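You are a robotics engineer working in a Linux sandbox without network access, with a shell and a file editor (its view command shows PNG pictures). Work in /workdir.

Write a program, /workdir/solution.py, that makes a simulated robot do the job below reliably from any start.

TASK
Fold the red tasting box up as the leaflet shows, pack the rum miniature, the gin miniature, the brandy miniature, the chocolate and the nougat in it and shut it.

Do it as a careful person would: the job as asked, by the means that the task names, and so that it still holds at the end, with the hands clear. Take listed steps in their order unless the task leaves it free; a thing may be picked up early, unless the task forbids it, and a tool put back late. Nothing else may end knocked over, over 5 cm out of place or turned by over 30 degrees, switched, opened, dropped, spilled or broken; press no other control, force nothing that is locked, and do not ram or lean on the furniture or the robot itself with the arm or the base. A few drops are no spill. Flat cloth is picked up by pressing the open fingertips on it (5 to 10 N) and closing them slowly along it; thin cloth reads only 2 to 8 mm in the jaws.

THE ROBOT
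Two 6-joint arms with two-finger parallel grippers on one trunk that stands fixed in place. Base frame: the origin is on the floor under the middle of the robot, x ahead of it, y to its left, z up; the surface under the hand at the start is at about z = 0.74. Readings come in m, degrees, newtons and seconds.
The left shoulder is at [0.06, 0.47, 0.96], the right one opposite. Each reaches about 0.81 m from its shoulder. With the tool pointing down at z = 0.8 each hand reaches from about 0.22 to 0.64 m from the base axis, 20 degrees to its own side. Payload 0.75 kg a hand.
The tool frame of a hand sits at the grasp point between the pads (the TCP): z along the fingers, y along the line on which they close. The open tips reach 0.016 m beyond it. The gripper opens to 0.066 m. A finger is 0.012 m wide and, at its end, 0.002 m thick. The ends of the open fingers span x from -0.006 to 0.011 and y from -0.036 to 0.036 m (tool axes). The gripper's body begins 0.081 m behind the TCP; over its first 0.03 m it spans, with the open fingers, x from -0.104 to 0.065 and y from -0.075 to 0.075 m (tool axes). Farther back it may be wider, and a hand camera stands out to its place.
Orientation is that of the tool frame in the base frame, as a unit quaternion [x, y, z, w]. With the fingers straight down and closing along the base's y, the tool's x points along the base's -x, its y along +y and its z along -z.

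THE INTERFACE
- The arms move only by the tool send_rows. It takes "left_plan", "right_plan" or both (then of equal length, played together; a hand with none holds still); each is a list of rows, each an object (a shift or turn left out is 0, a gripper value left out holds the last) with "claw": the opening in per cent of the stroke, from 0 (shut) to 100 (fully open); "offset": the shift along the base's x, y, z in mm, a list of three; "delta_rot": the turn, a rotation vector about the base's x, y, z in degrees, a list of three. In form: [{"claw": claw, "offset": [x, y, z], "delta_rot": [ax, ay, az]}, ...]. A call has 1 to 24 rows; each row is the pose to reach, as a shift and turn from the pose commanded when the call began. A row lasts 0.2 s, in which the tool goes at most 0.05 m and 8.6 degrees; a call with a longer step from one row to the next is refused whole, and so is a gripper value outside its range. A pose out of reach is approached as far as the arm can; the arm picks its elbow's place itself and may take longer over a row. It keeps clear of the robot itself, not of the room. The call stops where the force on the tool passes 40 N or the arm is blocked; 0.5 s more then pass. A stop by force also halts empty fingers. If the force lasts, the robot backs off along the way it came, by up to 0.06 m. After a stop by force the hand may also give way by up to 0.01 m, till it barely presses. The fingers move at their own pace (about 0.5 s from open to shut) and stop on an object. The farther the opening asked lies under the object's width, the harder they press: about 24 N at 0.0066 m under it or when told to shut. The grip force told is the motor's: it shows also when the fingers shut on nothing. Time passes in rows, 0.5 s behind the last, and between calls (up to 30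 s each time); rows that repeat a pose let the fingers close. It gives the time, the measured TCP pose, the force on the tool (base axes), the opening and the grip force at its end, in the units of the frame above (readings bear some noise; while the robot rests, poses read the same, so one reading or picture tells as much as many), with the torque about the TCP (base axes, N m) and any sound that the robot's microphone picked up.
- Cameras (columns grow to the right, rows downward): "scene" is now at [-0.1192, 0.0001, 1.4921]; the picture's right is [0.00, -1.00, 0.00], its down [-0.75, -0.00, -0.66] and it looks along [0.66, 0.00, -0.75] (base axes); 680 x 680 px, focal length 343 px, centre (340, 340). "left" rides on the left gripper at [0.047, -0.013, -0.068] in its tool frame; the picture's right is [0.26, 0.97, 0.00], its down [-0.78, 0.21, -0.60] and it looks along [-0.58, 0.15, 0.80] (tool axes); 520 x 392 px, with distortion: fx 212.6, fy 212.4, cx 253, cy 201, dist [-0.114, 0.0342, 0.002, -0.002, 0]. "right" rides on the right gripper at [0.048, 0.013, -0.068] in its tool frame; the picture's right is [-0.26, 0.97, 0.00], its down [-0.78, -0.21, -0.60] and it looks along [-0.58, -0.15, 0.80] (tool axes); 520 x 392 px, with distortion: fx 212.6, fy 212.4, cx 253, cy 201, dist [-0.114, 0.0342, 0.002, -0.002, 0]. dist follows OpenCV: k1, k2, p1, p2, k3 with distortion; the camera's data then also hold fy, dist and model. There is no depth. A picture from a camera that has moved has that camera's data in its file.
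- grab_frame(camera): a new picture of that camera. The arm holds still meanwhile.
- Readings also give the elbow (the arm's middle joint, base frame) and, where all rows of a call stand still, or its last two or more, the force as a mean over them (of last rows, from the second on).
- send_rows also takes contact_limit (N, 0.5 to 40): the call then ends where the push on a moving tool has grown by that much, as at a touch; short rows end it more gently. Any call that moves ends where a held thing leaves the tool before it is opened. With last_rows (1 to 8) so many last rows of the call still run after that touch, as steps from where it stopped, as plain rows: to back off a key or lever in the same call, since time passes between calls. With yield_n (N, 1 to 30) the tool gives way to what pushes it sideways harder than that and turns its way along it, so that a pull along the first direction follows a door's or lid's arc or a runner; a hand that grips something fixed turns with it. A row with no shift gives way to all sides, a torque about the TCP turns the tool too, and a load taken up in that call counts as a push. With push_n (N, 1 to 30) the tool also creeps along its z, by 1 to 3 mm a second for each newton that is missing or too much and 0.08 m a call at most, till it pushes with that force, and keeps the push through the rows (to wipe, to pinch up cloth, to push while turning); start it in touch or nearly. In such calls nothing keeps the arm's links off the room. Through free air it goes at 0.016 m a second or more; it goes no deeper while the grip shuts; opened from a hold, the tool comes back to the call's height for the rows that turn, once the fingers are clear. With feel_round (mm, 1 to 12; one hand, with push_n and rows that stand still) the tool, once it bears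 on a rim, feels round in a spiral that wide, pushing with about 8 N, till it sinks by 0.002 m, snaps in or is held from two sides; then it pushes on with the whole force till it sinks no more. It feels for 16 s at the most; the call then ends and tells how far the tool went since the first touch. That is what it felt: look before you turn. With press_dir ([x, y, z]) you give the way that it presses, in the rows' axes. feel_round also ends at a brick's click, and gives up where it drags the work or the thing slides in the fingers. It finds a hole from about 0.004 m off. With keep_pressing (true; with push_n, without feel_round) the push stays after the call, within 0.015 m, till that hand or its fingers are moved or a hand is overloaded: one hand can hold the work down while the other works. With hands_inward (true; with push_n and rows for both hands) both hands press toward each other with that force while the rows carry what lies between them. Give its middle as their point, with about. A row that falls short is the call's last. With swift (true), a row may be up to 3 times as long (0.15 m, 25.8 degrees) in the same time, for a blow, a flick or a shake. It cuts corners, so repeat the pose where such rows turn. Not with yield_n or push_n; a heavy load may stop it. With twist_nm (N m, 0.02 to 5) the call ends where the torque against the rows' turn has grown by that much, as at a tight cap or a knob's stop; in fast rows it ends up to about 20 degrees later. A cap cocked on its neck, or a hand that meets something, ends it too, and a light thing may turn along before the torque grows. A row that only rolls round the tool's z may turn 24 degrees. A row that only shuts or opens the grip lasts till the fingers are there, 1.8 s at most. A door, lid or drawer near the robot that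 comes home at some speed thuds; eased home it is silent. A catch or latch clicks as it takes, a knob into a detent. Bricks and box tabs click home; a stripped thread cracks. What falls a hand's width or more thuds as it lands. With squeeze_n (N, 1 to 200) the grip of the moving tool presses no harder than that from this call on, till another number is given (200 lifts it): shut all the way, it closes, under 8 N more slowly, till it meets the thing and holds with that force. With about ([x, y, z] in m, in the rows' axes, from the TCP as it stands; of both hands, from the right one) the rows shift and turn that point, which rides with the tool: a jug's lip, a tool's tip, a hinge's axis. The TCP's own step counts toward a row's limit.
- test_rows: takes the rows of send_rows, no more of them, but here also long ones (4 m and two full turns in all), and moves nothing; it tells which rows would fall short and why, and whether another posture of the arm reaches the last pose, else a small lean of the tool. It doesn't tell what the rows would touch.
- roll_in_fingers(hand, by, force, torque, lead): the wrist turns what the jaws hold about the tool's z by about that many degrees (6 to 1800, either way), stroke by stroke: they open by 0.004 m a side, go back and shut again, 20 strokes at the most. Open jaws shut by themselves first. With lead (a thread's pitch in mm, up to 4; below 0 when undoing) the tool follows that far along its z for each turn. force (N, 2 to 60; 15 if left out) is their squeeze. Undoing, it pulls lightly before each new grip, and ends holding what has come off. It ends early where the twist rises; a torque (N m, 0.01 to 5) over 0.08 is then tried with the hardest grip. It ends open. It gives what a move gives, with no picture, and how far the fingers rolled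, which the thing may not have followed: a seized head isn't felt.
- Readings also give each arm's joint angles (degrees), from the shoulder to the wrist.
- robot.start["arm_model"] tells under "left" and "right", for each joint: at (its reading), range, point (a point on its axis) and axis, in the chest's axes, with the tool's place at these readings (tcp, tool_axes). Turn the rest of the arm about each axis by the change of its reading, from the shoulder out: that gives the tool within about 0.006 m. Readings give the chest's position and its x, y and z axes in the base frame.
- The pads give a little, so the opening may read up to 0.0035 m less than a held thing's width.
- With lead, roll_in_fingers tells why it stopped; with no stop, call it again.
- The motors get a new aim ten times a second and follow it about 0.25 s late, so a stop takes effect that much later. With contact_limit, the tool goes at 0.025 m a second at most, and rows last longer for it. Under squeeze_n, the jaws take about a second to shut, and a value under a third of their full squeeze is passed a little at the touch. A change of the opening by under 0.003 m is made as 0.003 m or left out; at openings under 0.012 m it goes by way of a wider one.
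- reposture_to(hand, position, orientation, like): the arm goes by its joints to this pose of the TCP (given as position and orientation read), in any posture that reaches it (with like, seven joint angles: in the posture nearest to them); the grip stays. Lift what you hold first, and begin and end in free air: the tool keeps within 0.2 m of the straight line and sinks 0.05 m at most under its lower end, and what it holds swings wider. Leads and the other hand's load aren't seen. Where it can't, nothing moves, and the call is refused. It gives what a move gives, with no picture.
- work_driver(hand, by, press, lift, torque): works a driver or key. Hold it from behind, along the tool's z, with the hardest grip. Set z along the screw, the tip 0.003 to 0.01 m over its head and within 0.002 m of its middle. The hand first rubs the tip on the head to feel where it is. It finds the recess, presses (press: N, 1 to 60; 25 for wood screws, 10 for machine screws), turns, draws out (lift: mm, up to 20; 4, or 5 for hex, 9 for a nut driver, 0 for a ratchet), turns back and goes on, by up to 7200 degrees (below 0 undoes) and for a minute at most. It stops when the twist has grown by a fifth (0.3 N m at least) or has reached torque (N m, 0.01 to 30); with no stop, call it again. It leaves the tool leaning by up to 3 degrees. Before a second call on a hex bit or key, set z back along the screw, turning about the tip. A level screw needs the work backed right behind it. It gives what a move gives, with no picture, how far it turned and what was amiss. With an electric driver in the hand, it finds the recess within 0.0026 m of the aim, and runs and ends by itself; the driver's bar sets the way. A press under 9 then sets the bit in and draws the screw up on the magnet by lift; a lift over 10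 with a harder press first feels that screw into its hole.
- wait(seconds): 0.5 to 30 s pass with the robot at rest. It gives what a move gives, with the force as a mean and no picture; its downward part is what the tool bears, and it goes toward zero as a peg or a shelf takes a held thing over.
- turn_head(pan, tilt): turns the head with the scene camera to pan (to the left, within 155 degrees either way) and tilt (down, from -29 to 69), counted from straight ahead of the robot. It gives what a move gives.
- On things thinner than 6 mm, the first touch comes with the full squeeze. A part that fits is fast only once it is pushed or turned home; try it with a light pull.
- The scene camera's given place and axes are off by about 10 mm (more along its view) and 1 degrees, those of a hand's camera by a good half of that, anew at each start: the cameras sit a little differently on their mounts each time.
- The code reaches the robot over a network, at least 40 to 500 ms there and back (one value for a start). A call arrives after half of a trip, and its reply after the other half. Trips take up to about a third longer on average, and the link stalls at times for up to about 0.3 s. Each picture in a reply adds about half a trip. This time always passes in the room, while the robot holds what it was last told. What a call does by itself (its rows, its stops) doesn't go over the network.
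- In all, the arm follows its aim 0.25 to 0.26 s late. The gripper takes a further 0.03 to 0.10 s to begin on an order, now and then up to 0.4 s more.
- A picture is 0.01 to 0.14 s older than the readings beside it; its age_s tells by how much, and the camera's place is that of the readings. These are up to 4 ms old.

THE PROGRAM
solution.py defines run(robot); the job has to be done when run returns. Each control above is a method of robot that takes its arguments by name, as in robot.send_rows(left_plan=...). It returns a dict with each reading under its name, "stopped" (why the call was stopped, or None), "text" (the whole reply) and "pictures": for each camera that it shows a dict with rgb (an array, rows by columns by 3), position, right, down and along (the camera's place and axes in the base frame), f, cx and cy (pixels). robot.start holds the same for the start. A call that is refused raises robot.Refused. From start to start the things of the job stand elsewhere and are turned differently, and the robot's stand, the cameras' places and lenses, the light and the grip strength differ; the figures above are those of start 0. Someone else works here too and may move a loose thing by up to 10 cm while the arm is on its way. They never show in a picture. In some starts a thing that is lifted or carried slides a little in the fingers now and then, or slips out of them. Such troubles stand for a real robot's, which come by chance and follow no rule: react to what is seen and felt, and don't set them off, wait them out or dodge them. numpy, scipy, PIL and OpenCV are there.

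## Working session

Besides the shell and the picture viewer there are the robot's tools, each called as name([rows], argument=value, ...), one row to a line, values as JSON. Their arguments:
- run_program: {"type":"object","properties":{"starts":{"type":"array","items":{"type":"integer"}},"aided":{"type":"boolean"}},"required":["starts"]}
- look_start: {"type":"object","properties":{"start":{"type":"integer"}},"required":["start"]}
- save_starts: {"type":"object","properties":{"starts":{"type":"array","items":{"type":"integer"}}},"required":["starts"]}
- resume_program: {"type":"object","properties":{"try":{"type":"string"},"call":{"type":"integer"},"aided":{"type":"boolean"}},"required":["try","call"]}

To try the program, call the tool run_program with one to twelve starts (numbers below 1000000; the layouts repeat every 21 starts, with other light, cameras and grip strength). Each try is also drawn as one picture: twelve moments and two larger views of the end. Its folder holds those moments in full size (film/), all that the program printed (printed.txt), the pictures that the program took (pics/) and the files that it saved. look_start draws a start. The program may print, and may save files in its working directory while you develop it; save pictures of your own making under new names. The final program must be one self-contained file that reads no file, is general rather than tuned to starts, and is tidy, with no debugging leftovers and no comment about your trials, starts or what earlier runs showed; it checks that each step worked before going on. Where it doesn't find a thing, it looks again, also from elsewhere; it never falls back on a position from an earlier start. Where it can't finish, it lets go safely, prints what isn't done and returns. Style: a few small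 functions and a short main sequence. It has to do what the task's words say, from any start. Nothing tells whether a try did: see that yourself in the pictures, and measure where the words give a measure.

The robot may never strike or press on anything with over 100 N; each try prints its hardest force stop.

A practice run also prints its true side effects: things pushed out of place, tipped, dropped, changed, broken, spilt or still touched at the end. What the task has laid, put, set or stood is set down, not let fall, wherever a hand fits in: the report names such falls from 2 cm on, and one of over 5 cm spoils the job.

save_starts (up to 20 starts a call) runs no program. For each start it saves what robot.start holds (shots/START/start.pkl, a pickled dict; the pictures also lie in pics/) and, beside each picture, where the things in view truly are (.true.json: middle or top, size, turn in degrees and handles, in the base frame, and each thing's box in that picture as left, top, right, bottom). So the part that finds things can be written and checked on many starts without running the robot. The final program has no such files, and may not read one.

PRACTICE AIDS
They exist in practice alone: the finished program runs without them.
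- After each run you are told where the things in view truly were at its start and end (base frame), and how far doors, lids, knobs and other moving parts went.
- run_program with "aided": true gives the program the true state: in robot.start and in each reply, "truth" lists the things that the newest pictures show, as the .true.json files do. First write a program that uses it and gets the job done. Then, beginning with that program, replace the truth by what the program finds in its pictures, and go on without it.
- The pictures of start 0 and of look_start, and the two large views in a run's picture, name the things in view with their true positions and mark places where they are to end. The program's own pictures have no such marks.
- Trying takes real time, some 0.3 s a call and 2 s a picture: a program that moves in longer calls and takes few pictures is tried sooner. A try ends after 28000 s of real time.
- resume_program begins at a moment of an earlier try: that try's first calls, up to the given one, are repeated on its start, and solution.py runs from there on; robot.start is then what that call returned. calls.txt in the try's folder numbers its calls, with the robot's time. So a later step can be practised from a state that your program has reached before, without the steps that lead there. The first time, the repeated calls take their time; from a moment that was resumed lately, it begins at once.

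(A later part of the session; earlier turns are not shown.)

View /workdir/v/a.png

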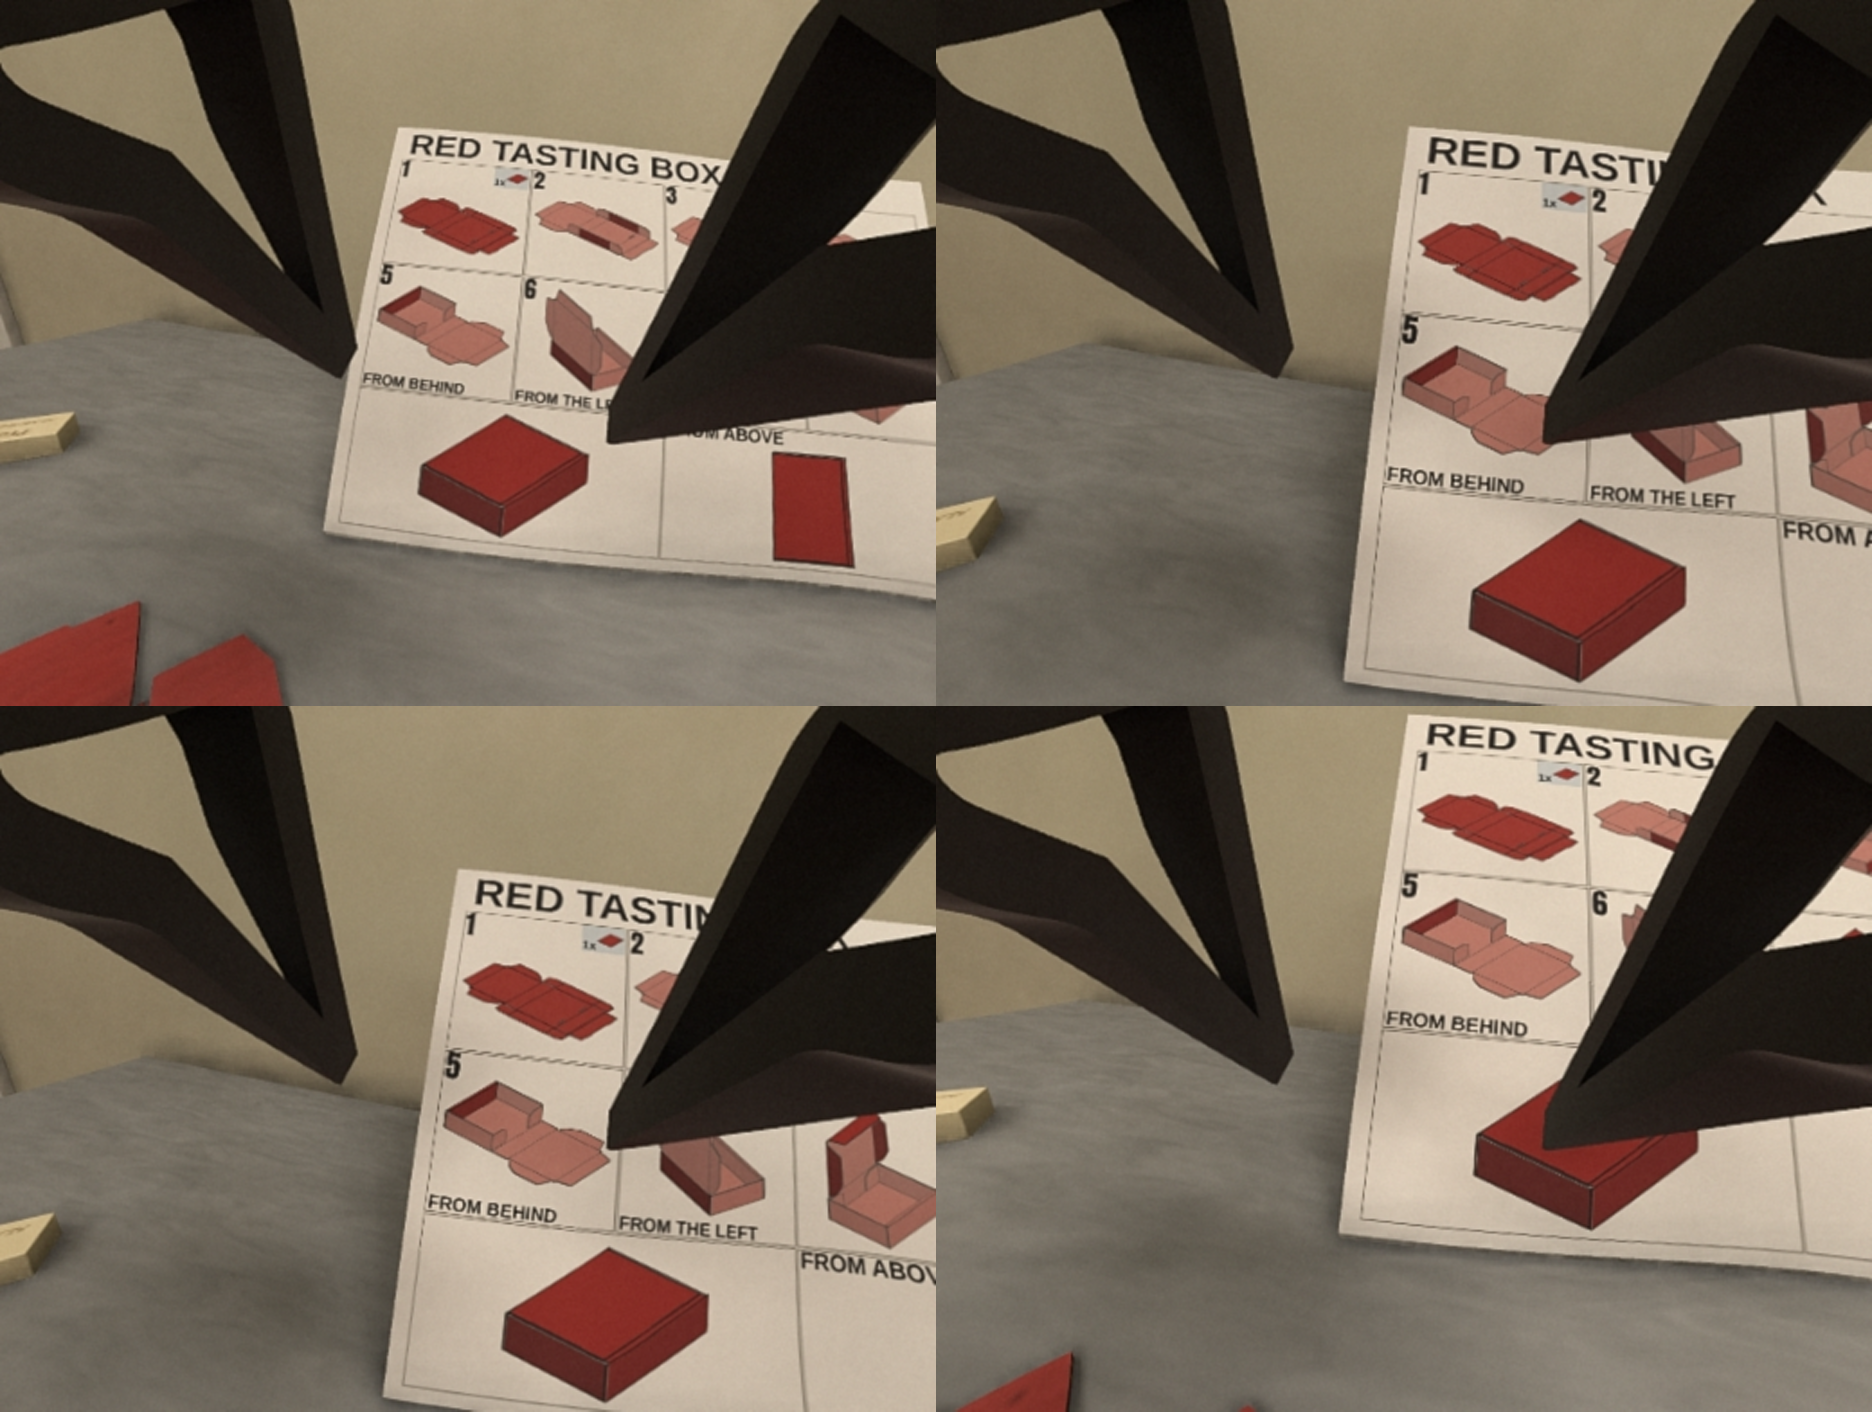

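```bash
cd /workdir; pip list 2>/dev/null | head -40; which gcc g++ cc; cat > kin.py <<'EOF'
import pickle, numpy as np
from scipy.spatial.transform import Rotation as Rot
d=pickle.load(open('shots/0/start.pkl','rb'))
for h in ('left','right'):
    m=d['arm_model'][h]
    P=np.array(m['point']);A=np.array(m['axis']);at=np.array(m['at'])
    tcp=np.array(m['tcp']);T=np.array(m['tool_axes']).T
    # bring to zero
    pts=P.copy();ax=A.copy()
    for j in range(6,-1,-1):
        if j==2: continue
        R=Rot.from_rotvec(-np.radians(at[j])*A[j]/np.linalg.norm(A[j])).as_matrix()
        for k in range(j+1,7):
            pts[k]=P[j]+R@(pts[k]-P[j]);ax[k]=R@ax[k]
        tcp=P[j]+R@(tcp-P[j]);T=R@T
    print(h);print(np.round(pts,4));print(np.round(ax,3));print(np.round(tcp,4));print(np.round(T,3))
EOF
python3 kin.py
```

```text
left
[[ 0.06    0.47   -0.048 ]
 [ 0.06    0.47    0.    ]
 [ 0.06    0.47    0.    ]
 [ 0.1196  0.47    0.3   ]
 [ 0.1195  0.47    0.5   ]
 [ 0.1196  0.47    0.6   ]
 [ 0.1196  0.47    0.7047]]
[[ 0.  0. -1.]
 [ 0.  1.  0.]
 [ 0.  0.  0.]
 [ 0.  1. -0.]
 [ 0. -0. -1.]
 [ 0.  1. -0.]
 [-0. -0. -1.]]
[0.1195 0.4701 0.7998]
[[ 1.     0.001 -0.001]
 [-0.001  1.     0.   ]
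 [ 0.001 -0.     1.   ]]
right
[[ 0.06   -0.47   -0.0481]
 [ 0.06   -0.47    0.    ]
 [ 0.06   -0.47    0.    ]
 [ 0.1196 -0.47    0.3   ]
 [ 0.1195 -0.47    0.5   ]
 [ 0.1195 -0.47    0.6   ]
 [ 0.1195 -0.4699  0.7048]]
[[ 0.  0.  1.]
 [ 0.  1.  0.]
 [ 0.  0.  0.]
 [ 0.  1.  0.]
 [-0.  0.  1.]
 [ 0.  1. -0.]
 [ 0. -0.  1.]]
[ 0.1195 -0.47    0.7998]
[[ 1.    -0.001 -0.001]
 [ 0.001  1.     0.   ]
 [ 0.001 -0.     1.   ]]which: no gcc in (/usr/local/sbin:/usr/local/bin:/usr/sbin:/usr/bin:/sbin:/bin)
which: no g++ in (/usr/local/sbin:/usr/local/bin:/usr/sbin:/usr/bin:/sbin:/bin)
which: no cc in (/usr/local/sbin:/usr/local/bin:/usr/sbin:/usr/bin:/sbin:/bin)
```

```bash
cd /workdir
cat > lib.py <<'EOF'
import numpy as np
import cv2
from scipy.spatial.transform import Rotation as Rot

HANDS = ("left", "right")
SHOULDER = {"left": np.array([0.06, 0.47, 0.96]), "right": np.array([0.06, -0.47, 0.96])}
LIMITS = np.array([[-175, 175], [-104, 70], [2, 178], [-175, 175], [-105, 126], [-175, 175]], float)
UP = np.array([0.0, 0.0, 1.0])


def unit(v):
    v = np.asarray(v, float)
    return v / np.linalg.norm(v)


def turn(axis, degrees):
    return Rot.from_rotvec(unit(axis) * np.radians(degrees)).as_matrix()


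def rotvec(R):
    return np.degrees(Rot.from_matrix(R).as_rotvec())


def frame(z, y=None, x=None):
    z = unit(z)
    if y is None:
        y = np.cross(z, x)
    y = unit(np.asarray(y, float) - z * np.dot(y, z))
    return np.column_stack([np.cross(y, z), y, z])


def joints(hand, p, R, flip=False):
    """Joint angles for a tool pose, or None where the wrist is out of reach."""
    w = p - 0.2 * R[:, 2] - SHOULDER[hand]
    upper, fore = np.hypot(0.0595, 0.3), 0.3
    d = np.linalg.norm(w)
    c = (d * d - upper ** 2 - fore ** 2) / (2 * upper * fore)
    if abs(c) > 1:
        return None
    bend, skew = np.arccos(c), np.arctan2(0.0595, 0.3)
    pan = np.degrees(np.arctan2(w[1], w[0]))
    lift = np.arctan2(np.hypot(w[0], w[1]), w[2]) - np.arctan2(fore * np.sin(bend), upper + fore * c) - skew
    lift, elbow = np.degrees(lift), np.degrees(bend + skew)
    W = (turn(UP, pan) @ turn([0, 1, 0], lift + elbow)).T @ R
    s = -1 if flip else 1
    roll = np.degrees(np.arctan2(s * W[1, 2], s * W[0, 2]))
    pitch = s * np.degrees(np.arccos(np.clip(W[2, 2], -1, 1)))
    spin = np.degrees(np.arctan2(s * W[2, 1], -s * W[2, 0]))
    m = -1 if hand == "left" else 1
    return np.array([m * pan, lift, elbow, m * roll, pitch, m * spin])


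def margin(hand, p, R):
    q = joints(hand, p, R)
    if q is None:
        return -99.0
    return min((q - LIMITS[:, 0]).min(), (LIMITS[:, 1] - q).min(), q[2] - 25)


class Rig:
    def __init__(self, robot):
        self.robot = robot
        self.take(robot.start)
        self.cmd = {h: self.pose(h) for h in HANDS}

    def take(self, reply):
        self.last = reply
        return reply

    def pose(self, h):
        return np.array(self.last[h + "_position"]), Rot.from_quat(self.last[h + "_orientation"]).as_matrix()

    def force(self, h):
        return np.array(self.last[h + "_wrist_force"])

    def look(self, camera):
        return self.take(self.robot.grab_frame(camera=camera))["pictures"][camera]

    def steps(self, h, path, step, swing):
        p0, R0 = self.cmd[h]
        out = []
        for p, R, *claw in path:
            p = np.asarray(p, float)
            rv = rotvec(R @ R0.T)
            n = max(1, int(np.ceil(max(np.linalg.norm(p - p0) / step, np.linalg.norm(rv) / swing))))
            for i in range(1, n + 1):
                out.append((p0 + (p - p0) * i / n, Rot.from_rotvec(np.radians(rv) * i / n).as_matrix() @ R0, *claw))
            p0, R0 = p, R
        return out

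    def move(self, step=0.04, swing=8.0, left=None, right=None, **options):
        paths = {h: self.steps(h, p, step, swing) for h, p in (("left", left), ("right", right)) if p}
        n = max(map(len, paths.values()))
        for rows in paths.values():
            rows += [rows[-1]] * (n - len(rows))
        for k in range(0, n, 24):
            plans = {}
            for h, rows in paths.items():
                p0, R0 = self.cmd[h]
                plans[h + "_plan"] = [
                    dict(offset=((p - p0) * 1000).tolist(), delta_rot=rotvec(R @ R0.T).tolist(),
                         **({"claw": float(claw[0])} if claw else {}))
                    for p, R, *claw in rows[k:k + 24]]
            reply = self.take(self.robot.send_rows(**plans, **options))
            short = "out of reach" in reply["text"]
            for h, rows in paths.items():
                self.cmd[h] = self.pose(h) if reply["stopped"] or h + " hand out of reach" in reply["text"] else rows[k:k + 24][-1][:2]
            if reply["stopped"] or short:
                print("STOP", reply["stopped"], [l for l in reply["text"].split("\n") if "reach" in l])
                return False
        return True

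    def go(self, h, p, R=None, claw=None, **kw):
        R = self.cmd[h][1] if R is None else R
        return self.move(**{h: [(p, R) if claw is None else (p, R, claw)]}, **kw)
EOF
cat > dev.py <<'EOF'

# ---- dev helpers
import pickle
np.set_printoptions(precision=4, suppress=True, linewidth=200)
DOWN = np.diag([-1.0, 1.0, -1.0])
_log = open("log.txt", "w") if __name__ != "__main__" and False else None
def truth(rig):
    return {t["name"].replace("red tasting ", "").replace("box ", ""): t for t in rig.last.get("truth", [])}
def angles(rig):
    T = truth(rig)
    s = " ".join(f"{''.join(w[0] for w in n.split())}={t['now']:.0f}" for n, t in sorted(T.items()) if "now" in t)
    if "box" in T:
        b = T["box"]; s += f" | box {b['centre']} yaw {b['yaw']} tilt {b.get('tilt')}"
    return s
def say(rig, h, tag=""):
    p, R = rig.pose(h); c, C = rig.cmd[h]
    print(f"{tag} t={rig.last['t']} {h} p={p} p-cmd={np.round((p-c)*1000,1)} rot={np.round(rotvec(R@C.T),1)} F={rig.force(h)} w={rig.last[h+'_grip_width']}")
def radial(h, p, tilt=0.0, spin=0.0):
    d = np.array([p[0]-SHOULDER[h][0], p[1]-SHOULDER[h][1], 0.0]); d = unit(d)
    z = -UP*np.cos(np.radians(tilt)) + d*np.sin(np.radians(tilt))
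    return frame(z, y=np.cross(UP, d)) @ turn(UP, spin)
EOF
cat > mk <<'EOF'
#!/bin/sh
cd /workdir; cat lib.py dev.py "$@" > solution.py; python3 -m py_compile solution.py
EOF
chmod +x mk
cat > e1.py <<'EOF'
def campose(h, c, along, downv):
    cam = {"left": ([0.047,-0.013,-0.068],[0.26,0.97,0],[-0.78,0.21,-0.6],[-0.58,0.15,0.8]), "right": ([0.048,0.013,-0.068],[-0.26,0.97,0],[-0.78,-0.21,-0.6],[-0.58,-0.15,0.8])}[h]
    Rc = frame(cam[3], y=cam[2]); W = frame(along, y=downv)
    R = W @ Rc.T
    return np.array(c) - R @ np.array(cam[0]), R
def run(robot):
    rig = Rig(robot)
    rig.move(left=[([0.33,0.4,1.0], DOWN)], right=[([0.33,-0.4,1.0], DOWN)])
    rig.look("scene")
    for h, ps in (("right", [[0.55,-0.18,0.98],[0.6,-0.16,1.0],[0.58,-0.1,1.0]]), ("left", [[0.55,0.02,0.98],[0.58,0.08,1.0]])):
        for p in ps:
            R = turn([0,1,0], -55) @ DOWN
            print(margin(h, np.array(p), R))
            rig.go(h, p, R); say(rig, h); rig.look(h)
        rig.go(h, [0.33, 0.4 if h=="left" else -0.4, 1.0], DOWN)
    for h, ps in (("right", [[0.35,-0.2,0.85],[0.28,-0.12,0.8],[0.42,-0.14,0.8],[0.28,-0.02,0.8],[0.38,-0.04,0.8]]), ("left", [[0.35,0.2,0.85],[0.28,0.22,0.8],[0.44,0.22,0.8],[0.28,0.1,0.8],[0.42,0.1,0.8]])):
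        for p in ps:
            R = radial(h, p, -10 if p[2]>0.82 else 0)
            print(margin(h, np.array(p), R))
            rig.go(h, p, R); say(rig, h); rig.look(h)
            print(joints(h, *rig.pose(h)), rig.last[h+"_joint angles"])
        rig.go(h, [0.33, 0.4 if h=="left" else -0.4, 1.0], DOWN)
EOF
./mk e1.py
```

```text
(no output)
```

run_program(starts=[19], aided=true)

```text
start 19: the program crashed; ended at 19 s after 16 calls; force stops 0; side effects: none; picture: runs/004_start19/film.png
truly, at the start (base frame, m): red tasting box middle [0.399, -0.024, 0.741], turned -4.0 degrees; rum miniature middle [0.287, -0.279, 0.75], turned 180.0 degrees; red tasting box inside top [0.399, -0.022, 0.743], turned -4.0 degrees; gin miniature middle [0.404, -0.297, 0.75], turned -104.0 degrees; brandy miniature middle [0.397, -0.482, 0.75], turned -76.0 degrees; chocolate middle [0.364, 0.359, 0.749], turned -86.0 degrees; nougat middle [0.636, 0.298, 0.749], turned -16.0 degrees; red tasting box inner wall middle [0.386, -0.178, 0.741], turned to 0.0 degrees (shut 90.0, open 0.0); red tasting box wall top middle [0.389, -0.152, 0.741], turned to -0.0 degrees (shut 90.0, open 0.0); red tasting box front wall middle [0.391, -0.124, 0.741], turned to -0.0 degrees (shut 90.0, open 0.0); red tasting box left front ear middle [0.265, -0.116, 0.741], turned to -0.0 degrees (shut 90.0, open 0.0); red tasting box right front ear middle [0.516, -0.136, 0.741], turned to -0.0 degrees (shut 90.0, open 0.0); red tasting box left back ear middle [0.281, 0.086, 0.741], turned to 0.0 degrees (shut 90.0, open 0.0); red tasting box left lid wing middle [0.299, 0.184, 0.741], turned to 0.0 degrees (shut 90.0, open 0.0); red tasting box back wall middle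 [0.406, 0.077, 0.741], turned to -0.0 degrees (shut 90.0, open 0.0); red tasting box lid middle [0.414, 0.172, 0.741], turned to 0.0 degrees (shut 90.0, open 0.0)
truly, at the end (base frame, m): red tasting box middle [0.399, -0.024, 0.741], turned -4.0 degrees; rum miniature middle [0.287, -0.279, 0.75], turned 180.0 degrees; red tasting box inside top [0.399, -0.022, 0.743], turned -4.0 degrees; gin miniature middle [0.404, -0.297, 0.75], turned -104.0 degrees; brandy miniature middle [0.397, -0.482, 0.75], turned -76.0 degrees; chocolate middle [0.364, 0.359, 0.749], turned -86.0 degrees; nougat middle [0.636, 0.298, 0.749], turned -16.0 degrees; red tasting box inner wall middle [0.386, -0.178, 0.741], turned to 0.0 degrees (shut 90.0, open 0.0); red tasting box wall top middle [0.389, -0.152, 0.741], turned to -0.0 degrees (shut 90.0, open 0.0); red tasting box front wall middle [0.391, -0.124, 0.741], turned to -0.0 degrees (shut 90.0, open 0.0); red tasting box left front ear middle [0.265, -0.116, 0.741], turned to -0.0 degrees (shut 90.0, open 0.0); red tasting box right front ear middle [0.516, -0.136, 0.741], turned to -0.0 degrees (shut 90.0, open 0.0); red tasting box left side middle [0.273, -0.014, 0.741], turned to 0.0 degrees (shut 90.0, open 0.0); red tasting box right side middle [0.524, -0.034, 0.741], turned to 0.0 degrees (shut 90.0, open 0.0); red tasting box back wall middle [0.406, 0.077, 0.741], turned to -0.0 degrees (shut 90.0, open 0.0); red tasting box lid flap middle [0.421, 0.263, 0.741], turned to 0.0 degrees (shut 90.0, open 0.0)
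truly, parts that move: red tasting box inner wall turns from 90 (shut) to 0 (open) degrees: 0 at the start, 0 to 0 on the way, 0 at the end; red tasting box wall top turns from 90 (shut) to 0 (open) degrees: -0 at the start, -0 to -0 on the way, -0 at the end; red tasting box front wall turns from 90 (shut) to 0 (open) degrees: -0 at the start, -0 to -0 on the way, -0 at the end; red tasting box left front ear turns from 90 (shut) to 0 (open) degrees: -0 at the start, -0 to -0 on the way, -0 at the end; red tasting box right front ear turns from 90 (shut) to 0 (open) degrees: -0 at the start, -0 to -0 on the way, -0 at the end; red tasting box left back ear turns from 90 (shut) to 0 (open) degrees: 0 at the start, 0 to 0 on the way, 0 at the end; red tasting box left lid wing turns from 90 (shut) to 0 (open) degrees: 0 at the start, 0 to 0 on the way, 0 at the end; red tasting box back wall turns from 90 (shut) to 0 (open) degrees: -0 at the start, -0 to -0 on the way, -0 at the end
48.96010719489014
 t=4.9 right p=[ 0.5492 -0.1836  0.9757] p-cmd=[-0.8 -3.6 -4.3] rot=[-0.5  0.2  0.7] F=[-3.8 -2.6  1.1] w=0.066
40.899435362558904
 t=6.1 right p=[ 0.5972 -0.1608  0.9947] p-cmd=[-2.8 -0.8 -5.3] rot=[-0.2  0.2  0.9] F=[-5.5 -4.1 -0.7] w=0.066
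35.40229521555003
 t=7.3 right p=[ 0.579  -0.0997  0.9947] p-cmd=[-1.   0.3 -5.3] rot=[-0.7  0.2  1.3] F=[-5.1 -4.5 -0.4] w=0.066
23.929771939929537
 t=12.9 left p=[0.5485 0.0245 0.9735] p-cmd=[-1.5  4.5 -6.5] rot=[ 0.3  0.7 -0.8] F=[-4.3  6.3  0.1] w=0.066
32.00457887877832
 t=14.1 left p=[0.5824 0.0813 0.9824] p-cmd=[  2.4   1.3 -17.6] rot=[ 0.9  0.9 -0.2] F=[ 6.4 -6.4 -1.8] w=0.066
45.579451994158006
 t=19.2 right p=[ 0.3469 -0.2039  0.8525] p-cmd=[-3.1 -3.9  2.5] rot=[ 0.4  0.6 -0.7] F=[-3.7 -3.2  0.5] w=0.066
Traceback (most recent call last):
  File "solution.py", line 157, in run
    print(joints(h, *rig.pose(h)), rig.last[h+"_joint angles"])
                     ~~~~~~~~^^^
  File "solution.py", line 71, in pose
    return np.array(self.last[h + "_position"]), Rot.from_quat(self.last[h + "_orientation"]).as_matrix()
                    ~~~~~~~~~^^^^^^^^^^^^^^^^^
KeyError: 'right_position'
```

```bash
cd /workdir; python3 - <<'EOF'
s=open('lib.py').read()
s=s.replace("""        self.take(robot.start)
""","""        self.last = dict(robot.start)
""").replace("        self.last = reply\n","        self.last.update(reply)\n")
open('lib.py','w').write(s)
EOF
./mk e1.py; python3 -c "
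import cv2, numpy as np,glob
fs=sorted(glob.glob('runs/004_start19/pics/0*.png'))[4:8];print(fs)
ims=[cv2.imread(f)[::-1,::-1] for f in fs]
ims=[cv2.resize(i,None,fx=1.6,fy=1.6,interpolation=cv2.INTER_CUBIC) for i in ims]
cv2.imwrite('v/a.png',np.vstack([np.hstack(ims[:2]),np.hstack(ims[2:])]))
"
```

```text
['runs/004_start19/pics/004_right.png', 'runs/004_start19/pics/006_right.png', 'runs/004_start19/pics/008_right.png', 'runs/004_start19/pics/013_left.png']
```

resume_program(try="runs/004_start19", call=1, aided=true)

```text
start 19: the program ran to its end; ended at 41 s after 36 calls; force stops 0; side effects: none; picture: runs/005_start19/film.png
truly, at the start (base frame, m): red tasting box middle [0.399, -0.024, 0.741], turned -4.0 degrees; rum miniature middle [0.287, -0.279, 0.75], turned 180.0 degrees; red tasting box inside top [0.399, -0.022, 0.743], turned -4.0 degrees; gin miniature middle [0.404, -0.297, 0.75], turned -104.0 degrees; brandy miniature middle [0.397, -0.482, 0.75], turned -76.0 degrees; chocolate middle [0.364, 0.359, 0.749], turned -86.0 degrees; nougat middle [0.636, 0.298, 0.749], turned -16.0 degrees; red tasting box inner wall middle [0.386, -0.178, 0.741], turned to 0.0 degrees (shut 90.0, open 0.0); red tasting box wall top middle [0.389, -0.152, 0.741], turned to -0.0 degrees (shut 90.0, open 0.0); red tasting box front wall middle [0.391, -0.124, 0.741], turned to -0.0 degrees (shut 90.0, open 0.0); red tasting box left front ear middle [0.265, -0.116, 0.741], turned to -0.0 degrees (shut 90.0, open 0.0); red tasting box right front ear middle [0.516, -0.136, 0.741], turned to -0.0 degrees (shut 90.0, open 0.0); red tasting box left back ear middle [0.281, 0.086, 0.741], turned to 0.0 degrees (shut 90.0, open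 0.0); red tasting box left lid wing middle [0.299, 0.184, 0.741], turned to 0.0 degrees (shut 90.0, open 0.0); red tasting box back wall middle [0.406, 0.077, 0.741], turned to -0.0 degrees (shut 90.0, open 0.0); red tasting box lid middle [0.414, 0.172, 0.741], turned to 0.0 degrees (shut 90.0, open 0.0)
truly, at the end (base frame, m): red tasting box middle [0.399, -0.024, 0.741], turned -4.0 degrees; rum miniature middle [0.287, -0.279, 0.75], turned 180.0 degrees; red tasting box inside top [0.399, -0.022, 0.743], turned -4.0 degrees; gin miniature middle [0.404, -0.297, 0.75], turned -104.0 degrees; brandy miniature middle [0.397, -0.482, 0.75], turned -76.0 degrees; chocolate middle [0.364, 0.359, 0.749], turned -86.0 degrees; nougat middle [0.636, 0.298, 0.749], turned -16.0 degrees; red tasting box lid flap middle [0.421, 0.263, 0.741], turned to 0.0 degrees (shut 90.0, open 0.0); red tasting box left lid wing middle [0.299, 0.184, 0.741], turned to 0.0 degrees (shut 90.0, open 0.0); red tasting box inner wall middle [0.386, -0.178, 0.741], turned to 0.0 degrees (shut 90.0, open 0.0); red tasting box lid middle [0.414, 0.172, 0.741], turned to 0.0 degrees (shut 90.0, open 0.0); red tasting box wall top middle [0.389, -0.152, 0.741], turned to -0.0 degrees (shut 90.0, open 0.0); red tasting box front wall middle [0.391, -0.124, 0.741], turned to -0.0 degrees (shut 90.0, open 0.0); red tasting box left front ear middle [0.265, -0.116, 0.741], turned to -0.0 degrees (shut 90.0, open 0.0); red tasting box right lid wing middle [0.529, 0.166, 0.741], turned to 0.0 degrees (shut 90.0, open 0.0); red tasting box left back ear middle [0.281, 0.086, 0.741], turned to 0.0 degrees (shut 90.0, open 0.0)
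truly, parts that move: red tasting box inner wall turns from 90 (shut) to 0 (open) degrees: 0 at the start, 0 to 0 on the way, 0 at the end; red tasting box wall top turns from 90 (shut) to 0 (open) degrees: -0 at the start, -0 to -0 on the way, -0 at the end; red tasting box front wall turns from 90 (shut) to 0 (open) degrees: -0 at the start, -0 to -0 on the way, -0 at the end; red tasting box left front ear turns from 90 (shut) to 0 (open) degrees: -0 at the start, -0 to -0 on the way, -0 at the end; red tasting box right front ear turns from 90 (shut) to 0 (open) degrees: -0 at the start, -0 to -0 on the way, -0 at the end; red tasting box left back ear turns from 90 (shut) to 0 (open) degrees: 0 at the start, 0 to 0 on the way, 0 at the end; red tasting box left lid wing turns from 90 (shut) to 0 (open) degrees: 0 at the start, 0 to 0 on the way, 0 at the end; red tasting box back wall turns from 90 (shut) to 0 (open) degrees: -0 at the start, -0 to -0 on the way, -0 at the end
 w=0.066
23.929771939929537
 t=13.8 left p=[0.548  0.0251 0.9699] p-cmd=[ -2.    5.1 -10.1] rot=[ 0.7  0.4 -0.4] F=[-4.5  6.6 -0.8] w=0.066
32.00457887877832
 t=15.0 left p=[0.582  0.0828 0.9793] p-cmd=[  2.    2.8 -20.7] rot=[1.4 0.6 0.1] F=[ 4.3 -5.  -0.9] w=0.066
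45.579451994158006
 t=20.3 right p=[ 0.3454 -0.2066  0.8508] p-cmd=[-4.6 -6.6  0.8] rot=[ 0.2  0.3 -0.5] F=[-3.  -2.9  0.8] w=0.066
[ 42.5233  23.1541 100.152    0.3827  66.7801  -0.1716] [42.6, 23.2, 0.0, 100.1, 0.3, 66.8, -0.1]
42.88238819158151
 t=21.9 right p=[ 0.2786 -0.1229  0.8035] p-cmd=[-1.4 -2.9  3.5] rot=[ 0.8  0.  -0.2] F=[1.6 1.5 2.3] w=0.066
[ 57.5845  25.9243 105.9673   0.5934  47.4776  -0.4559] [57.6, 26.0, 0.0, 105.9, 0.7, 47.6, -0.7]
31.522727236270185
 t=23.5 right p=[ 0.413  -0.1457  0.7991] p-cmd=[-7.  -5.7 -0.9] rot=[0.3 0.2 0.7] F=[-4.2 -3.8  0. ] w=0.066
[42.4226 37.0778 86.1468  0.4328 56.761  -0.9919] [42.4, 37.1, 0.0, 86.2, 0.5, 56.8, -1.1]
29.375019070043415
 t=25.3 right p=[ 0.2754 -0.0278  0.7972] p-cmd=[-4.6 -7.8 -2.8] rot=[-0.1  0.4  0.2] F=[-1.8 -4.7  2.1] w=0.066
[63.9155 39.4942 81.9428  0.3259 58.7951 -0.4227] [63.9, 39.5, 0.0, 81.9, 0.3, 58.8, -0.5]
22.678501883243264
 t=26.7 right p=[ 0.3741 -0.0473  0.7964] p-cmd=[-5.9 -7.3 -3.6] rot=[-0.3  0.4  0.7] F=[-4.5 -5.3  1.6] w=0.066
[53.3464 46.0698 69.3746  0.1111 65.0173 -0.7022] [53.3, 46.0, 0.0, 69.5, 0.2, 64.9, -0.8]
45.579451994158006
 t=31.7 left p=[0.3456 0.2068 0.8499] p-cmd=[-4.4  6.8 -0.1] rot=[-0.5  0.4  0.5] F=[-3.8  3.1  0.3] w=0.066
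[ 42.3326  23.1698 100.3151   0.6992  66.471   -0.4737] [42.3, 23.1, 0.0, 100.4, 0.7, 66.4, -0.5]
53.62390457533604
 t=33.1 left p=[0.2782 0.2255 0.7978] p-cmd=[-1.8  5.5 -2.2] rot=[0.  0.9 0.1] F=[ 2.3 -3.8 -3. ] w=0.066
[ 47.8651  16.3098 124.7805   0.9996  39.5112  -1.4277] [47.8, 16.4, 0.0, 124.8, 1.1, 39.5, -1.6]
36.85305091312218
 t=34.7 left p=[0.4321 0.2253 0.7978] p-cmd=[-7.9  5.3 -2.2] rot=[-0.7  0.3 -0.6] F=[-3.7  2.8  1.3] w=0.066
[32.9694 31.9162 96.2565  1.0219 51.7208 -1.5989] [33.0, 31.9, 0.0, 96.3, 1.0, 51.7, -1.6]
40.459800227725026
 t=36.5 left p=[0.277  0.108  0.7921] p-cmd=[-3.   8.  -7.9] rot=[ 0.1  1.  -0.1] F=[ 0.4 -0.4 -1.3] w=0.066
[ 58.659   29.6005 102.0536   1.121   48.9311  -1.4152] [58.6, 29.6, 0.0, 102.0, 1.2, 49.0, -1.4]
26.593589375307786
 t=38.1 left p=[0.4135 0.1073 0.7969] p-cmd=[-6.5  7.3 -3.1] rot=[-0.3  0.5 -0.4] F=[-4.1  4.1  0.7] w=0.066
[45.5169 42.0121 77.1508  0.6345 60.9814 -0.9481] [45.5, 42.0, 0.0, 77.1, 0.7, 60.9, -1.0]
```

View /workdir/v/a.png

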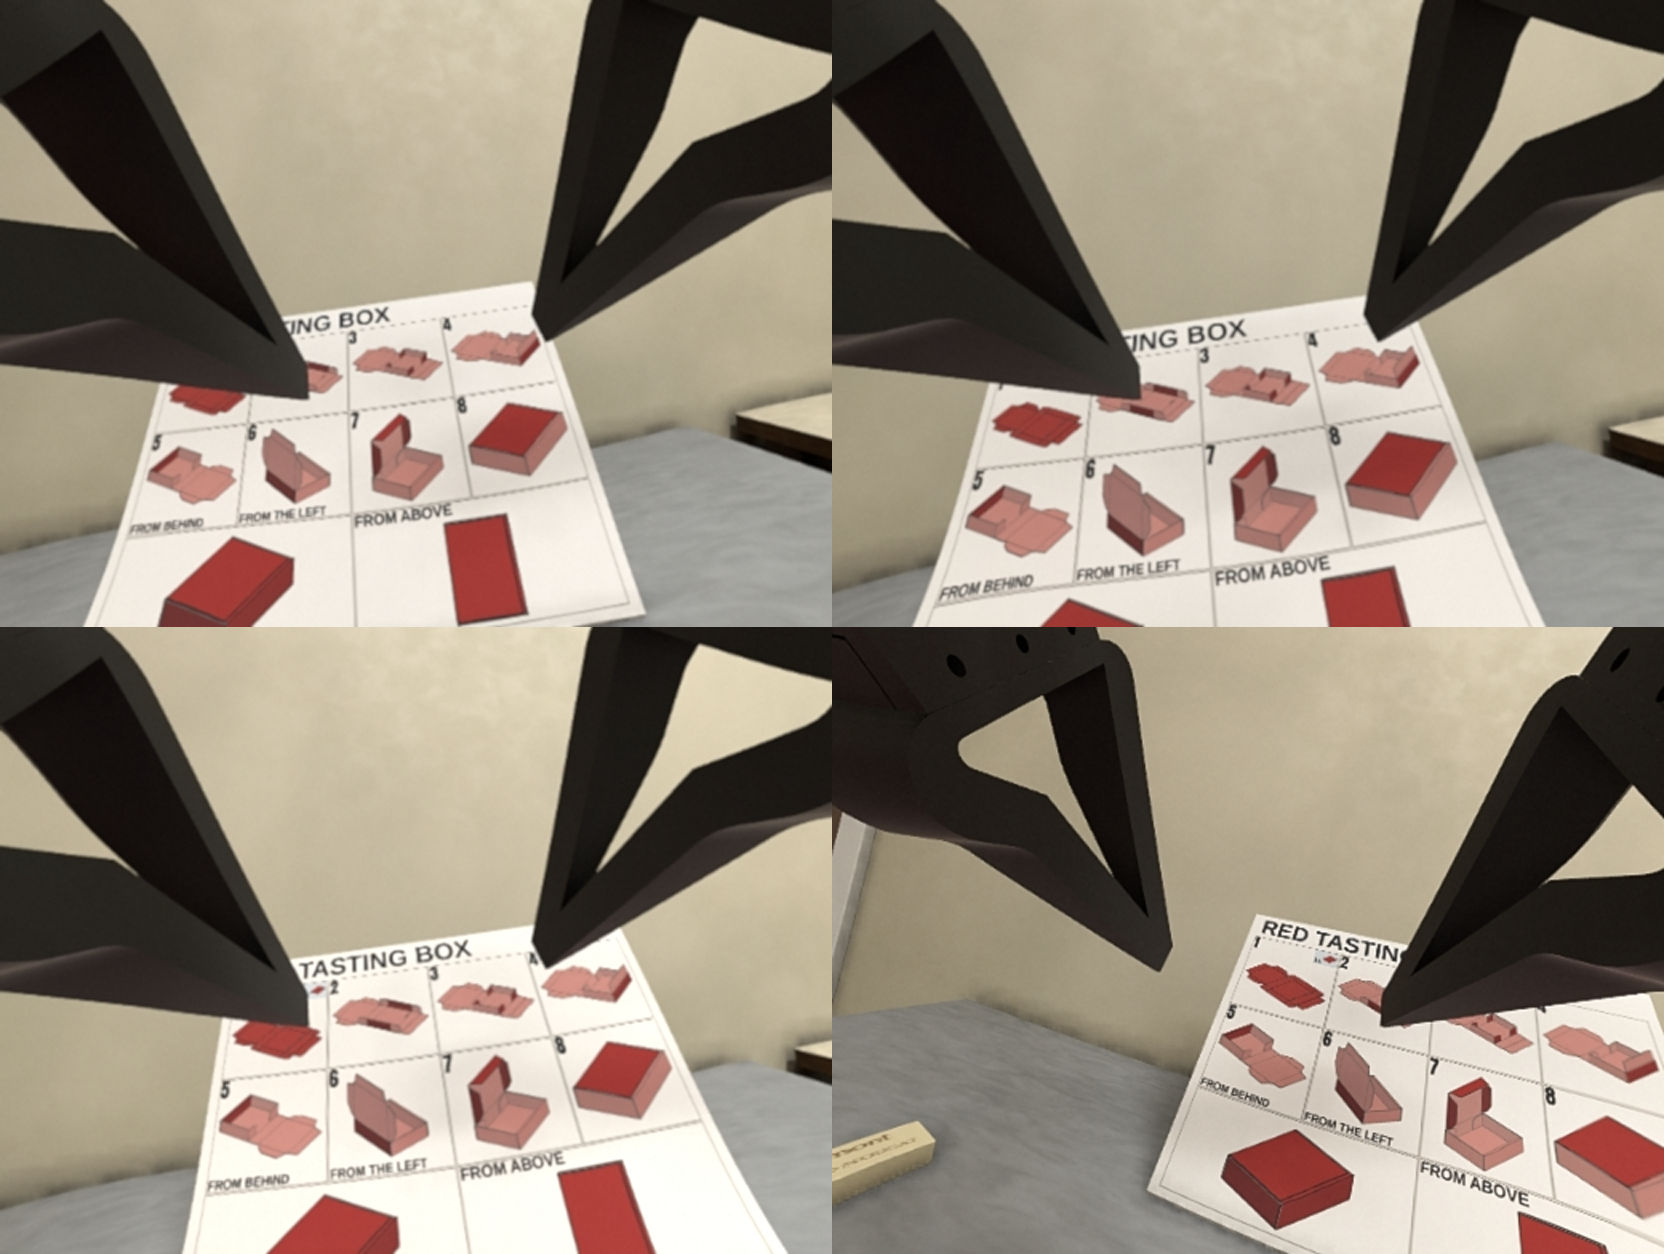

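```bash
cd /workdir; cat > sheet.py <<'EOF'
import cv2, numpy as np,glob,sys
# usage: sheet.py run cols scale sel [crop x0,y0,x1,y1]   sel: python slice or comma list of substrings
run=sorted(glob.glob(f'runs/{int(sys.argv[1]):03d}_*'))[0];cols=int(sys.argv[2]);sc=float(sys.argv[3]);sel=sys.argv[4]
fs=sorted(glob.glob(run+'/pics/*.png'))
kind=None
if '@' in sel: kind,sel=sel.split('@')
if kind=='hand': fs=[f for f in fs if 'scene' not in f]
elif kind=='film': fs=sorted(glob.glob(run+'/film/*.png'))
elif kind=='own': fs=sorted(glob.glob(run+'/*.jpg'))
elif kind: fs=[f for f in fs if kind in f]
if ':' in sel: fs=eval('fs['+sel+']')
else: fs=[f for f in fs if any(f.split('/')[-1].startswith(s) for s in sel.split(','))]
ims=[]
for f in fs:
    i=cv2.imread(f)
    if 'scene' in f or kind=='film':
        x0,y0,x1,y1=map(int,sys.argv[5].split(',')) if len(sys.argv)>5 else (210,250,470,446)
        i=i[y0:y1,x0:x1]; k=520/(x1-x0); i=cv2.resize(i,None,fx=k,fy=k,interpolation=cv2.INTER_CUBIC)
    elif kind!='own': i=i[::-1,::-1]
    i=cv2.resize(i,None,fx=sc,fy=sc,interpolation=cv2.INTER_CUBIC if sc>1 else cv2.INTER_AREA)
    cv2.putText(i,f.split('/')[-1][:-4],(4,16),0,0.55,(0,255,255),1,cv2.LINE_AA);ims.append(i)
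H=max(i.shape[0] for i in ims);W=max(i.shape[1] for i in ims)
ims=[np.pad(i,((0,H-i.shape[0]),(0,W-i.shape[1]),(0,0))) for i in ims]
while len(ims)%cols: ims.append(np.zeros_like(ims[0]))
cv2.imwrite('v/a.png',np.vstack([np.hstack(ims[k:k+cols]) for k in range(0,len(ims),cols)]))
EOF
python3 sheet.py 5 3 1.1 hand@-9:
```

```text
(no output)
```

View /workdir/v/a.png

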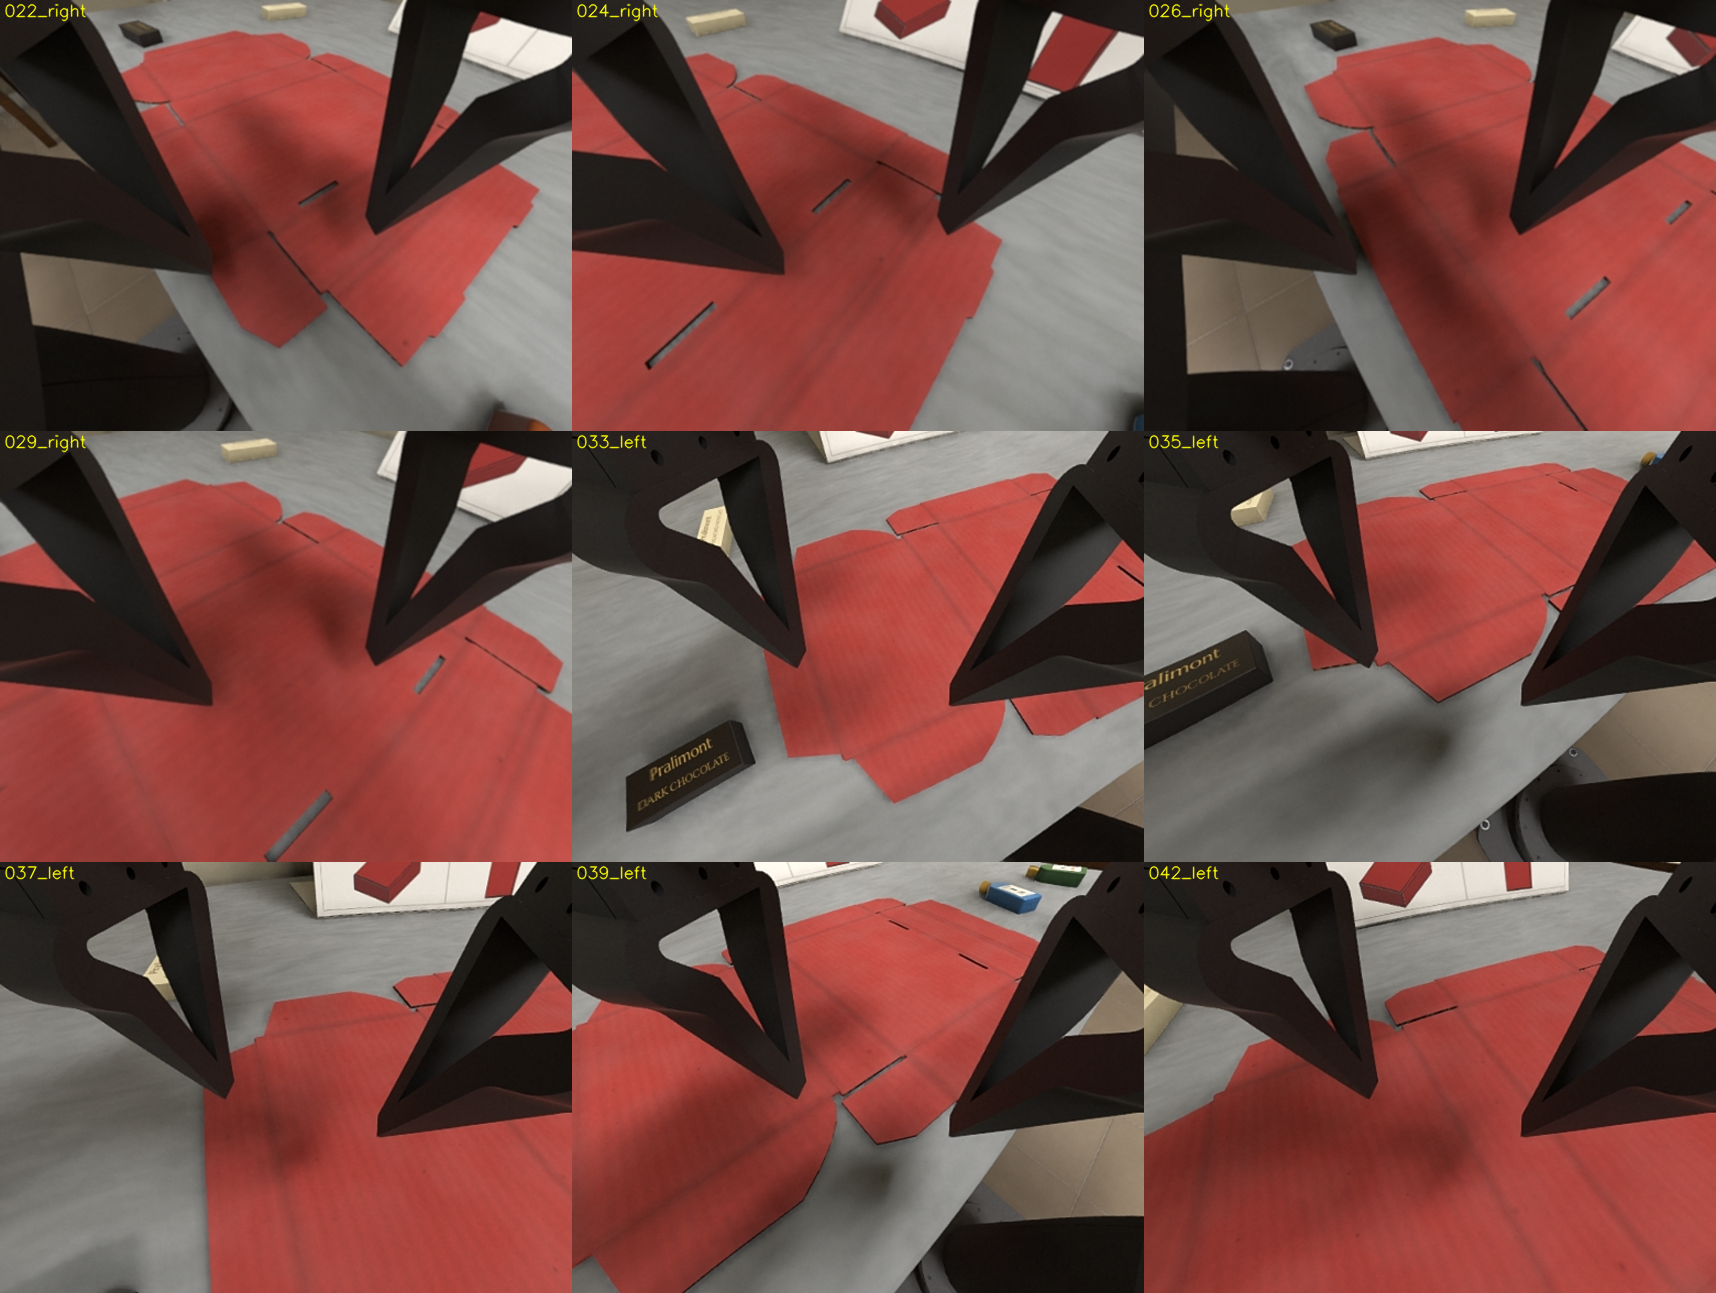

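```bash
cd /workdir
cat >> dev.py <<'EOF'
def boxframe(rig):
    b = truth(rig)["box"]; R = turn(UP, b["yaw"]); c = np.array([*b["centre"][:2], 0.74])
    return (lambda *v: c + R @ np.array(v)), R
def best(h, p, z, y):
    Rs = [frame(z, y=y), frame(z, y=-np.array(y))]
    return max(Rs, key=lambda R: -abs(joints(h, p, R)[5]) if joints(h, p, R) is not None else -999)
def lean(d, deg):
    return -UP*np.cos(np.radians(deg)) + unit(d)*np.sin(np.radians(deg))
EOF
cat > e2.py <<'EOF'
def run(robot):
    rig = Rig(robot)
    B, RB = boxframe(rig); X, Y = RB[:,0], RB[:,1]
    pl = B(0.02, 0.04, 0.016); Rl = radial("left", pl, 35)
    pl = B(0.02, 0.04, 0.002) - Rl @ [0,0,0.016]
    tilt = 20
    Rr = best("right", B(-0.13,-0.03,0.02), lean(X, tilt), X)
    s = np.sign(Rr[:,1] @ X)
    tip = np.array([0.0025, -s*0.033, 0.016])
    at = lambda x, z, y=-0.03: B(x, y, z) - Rr @ tip
    print(joints("right", at(-0.165,0), Rr), joints("left", pl, Rl))
    rig.move(left=[(pl+[0,0,0.05], Rl, 0)], right=[(at(-0.162,0.05), Rr, 100)])
    say(rig,"left"); say(rig,"right")
    for k in range(8):
        rig.go("left", pl+[0,0,0.015-0.005*k]); say(rig,"left")
    for k in range(7):
        rig.go("right", at(-0.162,0.012-0.003*k)); say(rig,"right")
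    rig.look("right"); rig.look("scene"); print(angles(rig))
    for k in range(7):
        rig.go("right", at(-0.158+0.004*k,-0.004)); say(rig,"right"); print(angles(rig))
    rig.look("right")
    for k in range(7):
        rig.go("right", at(-0.134,0.004*k)); say(rig,"right"); print(angles(rig))
    rig.look("right"); rig.look("scene"); print(angles(rig))
EOF
./mk e2.py
```

```text
(no output)
```

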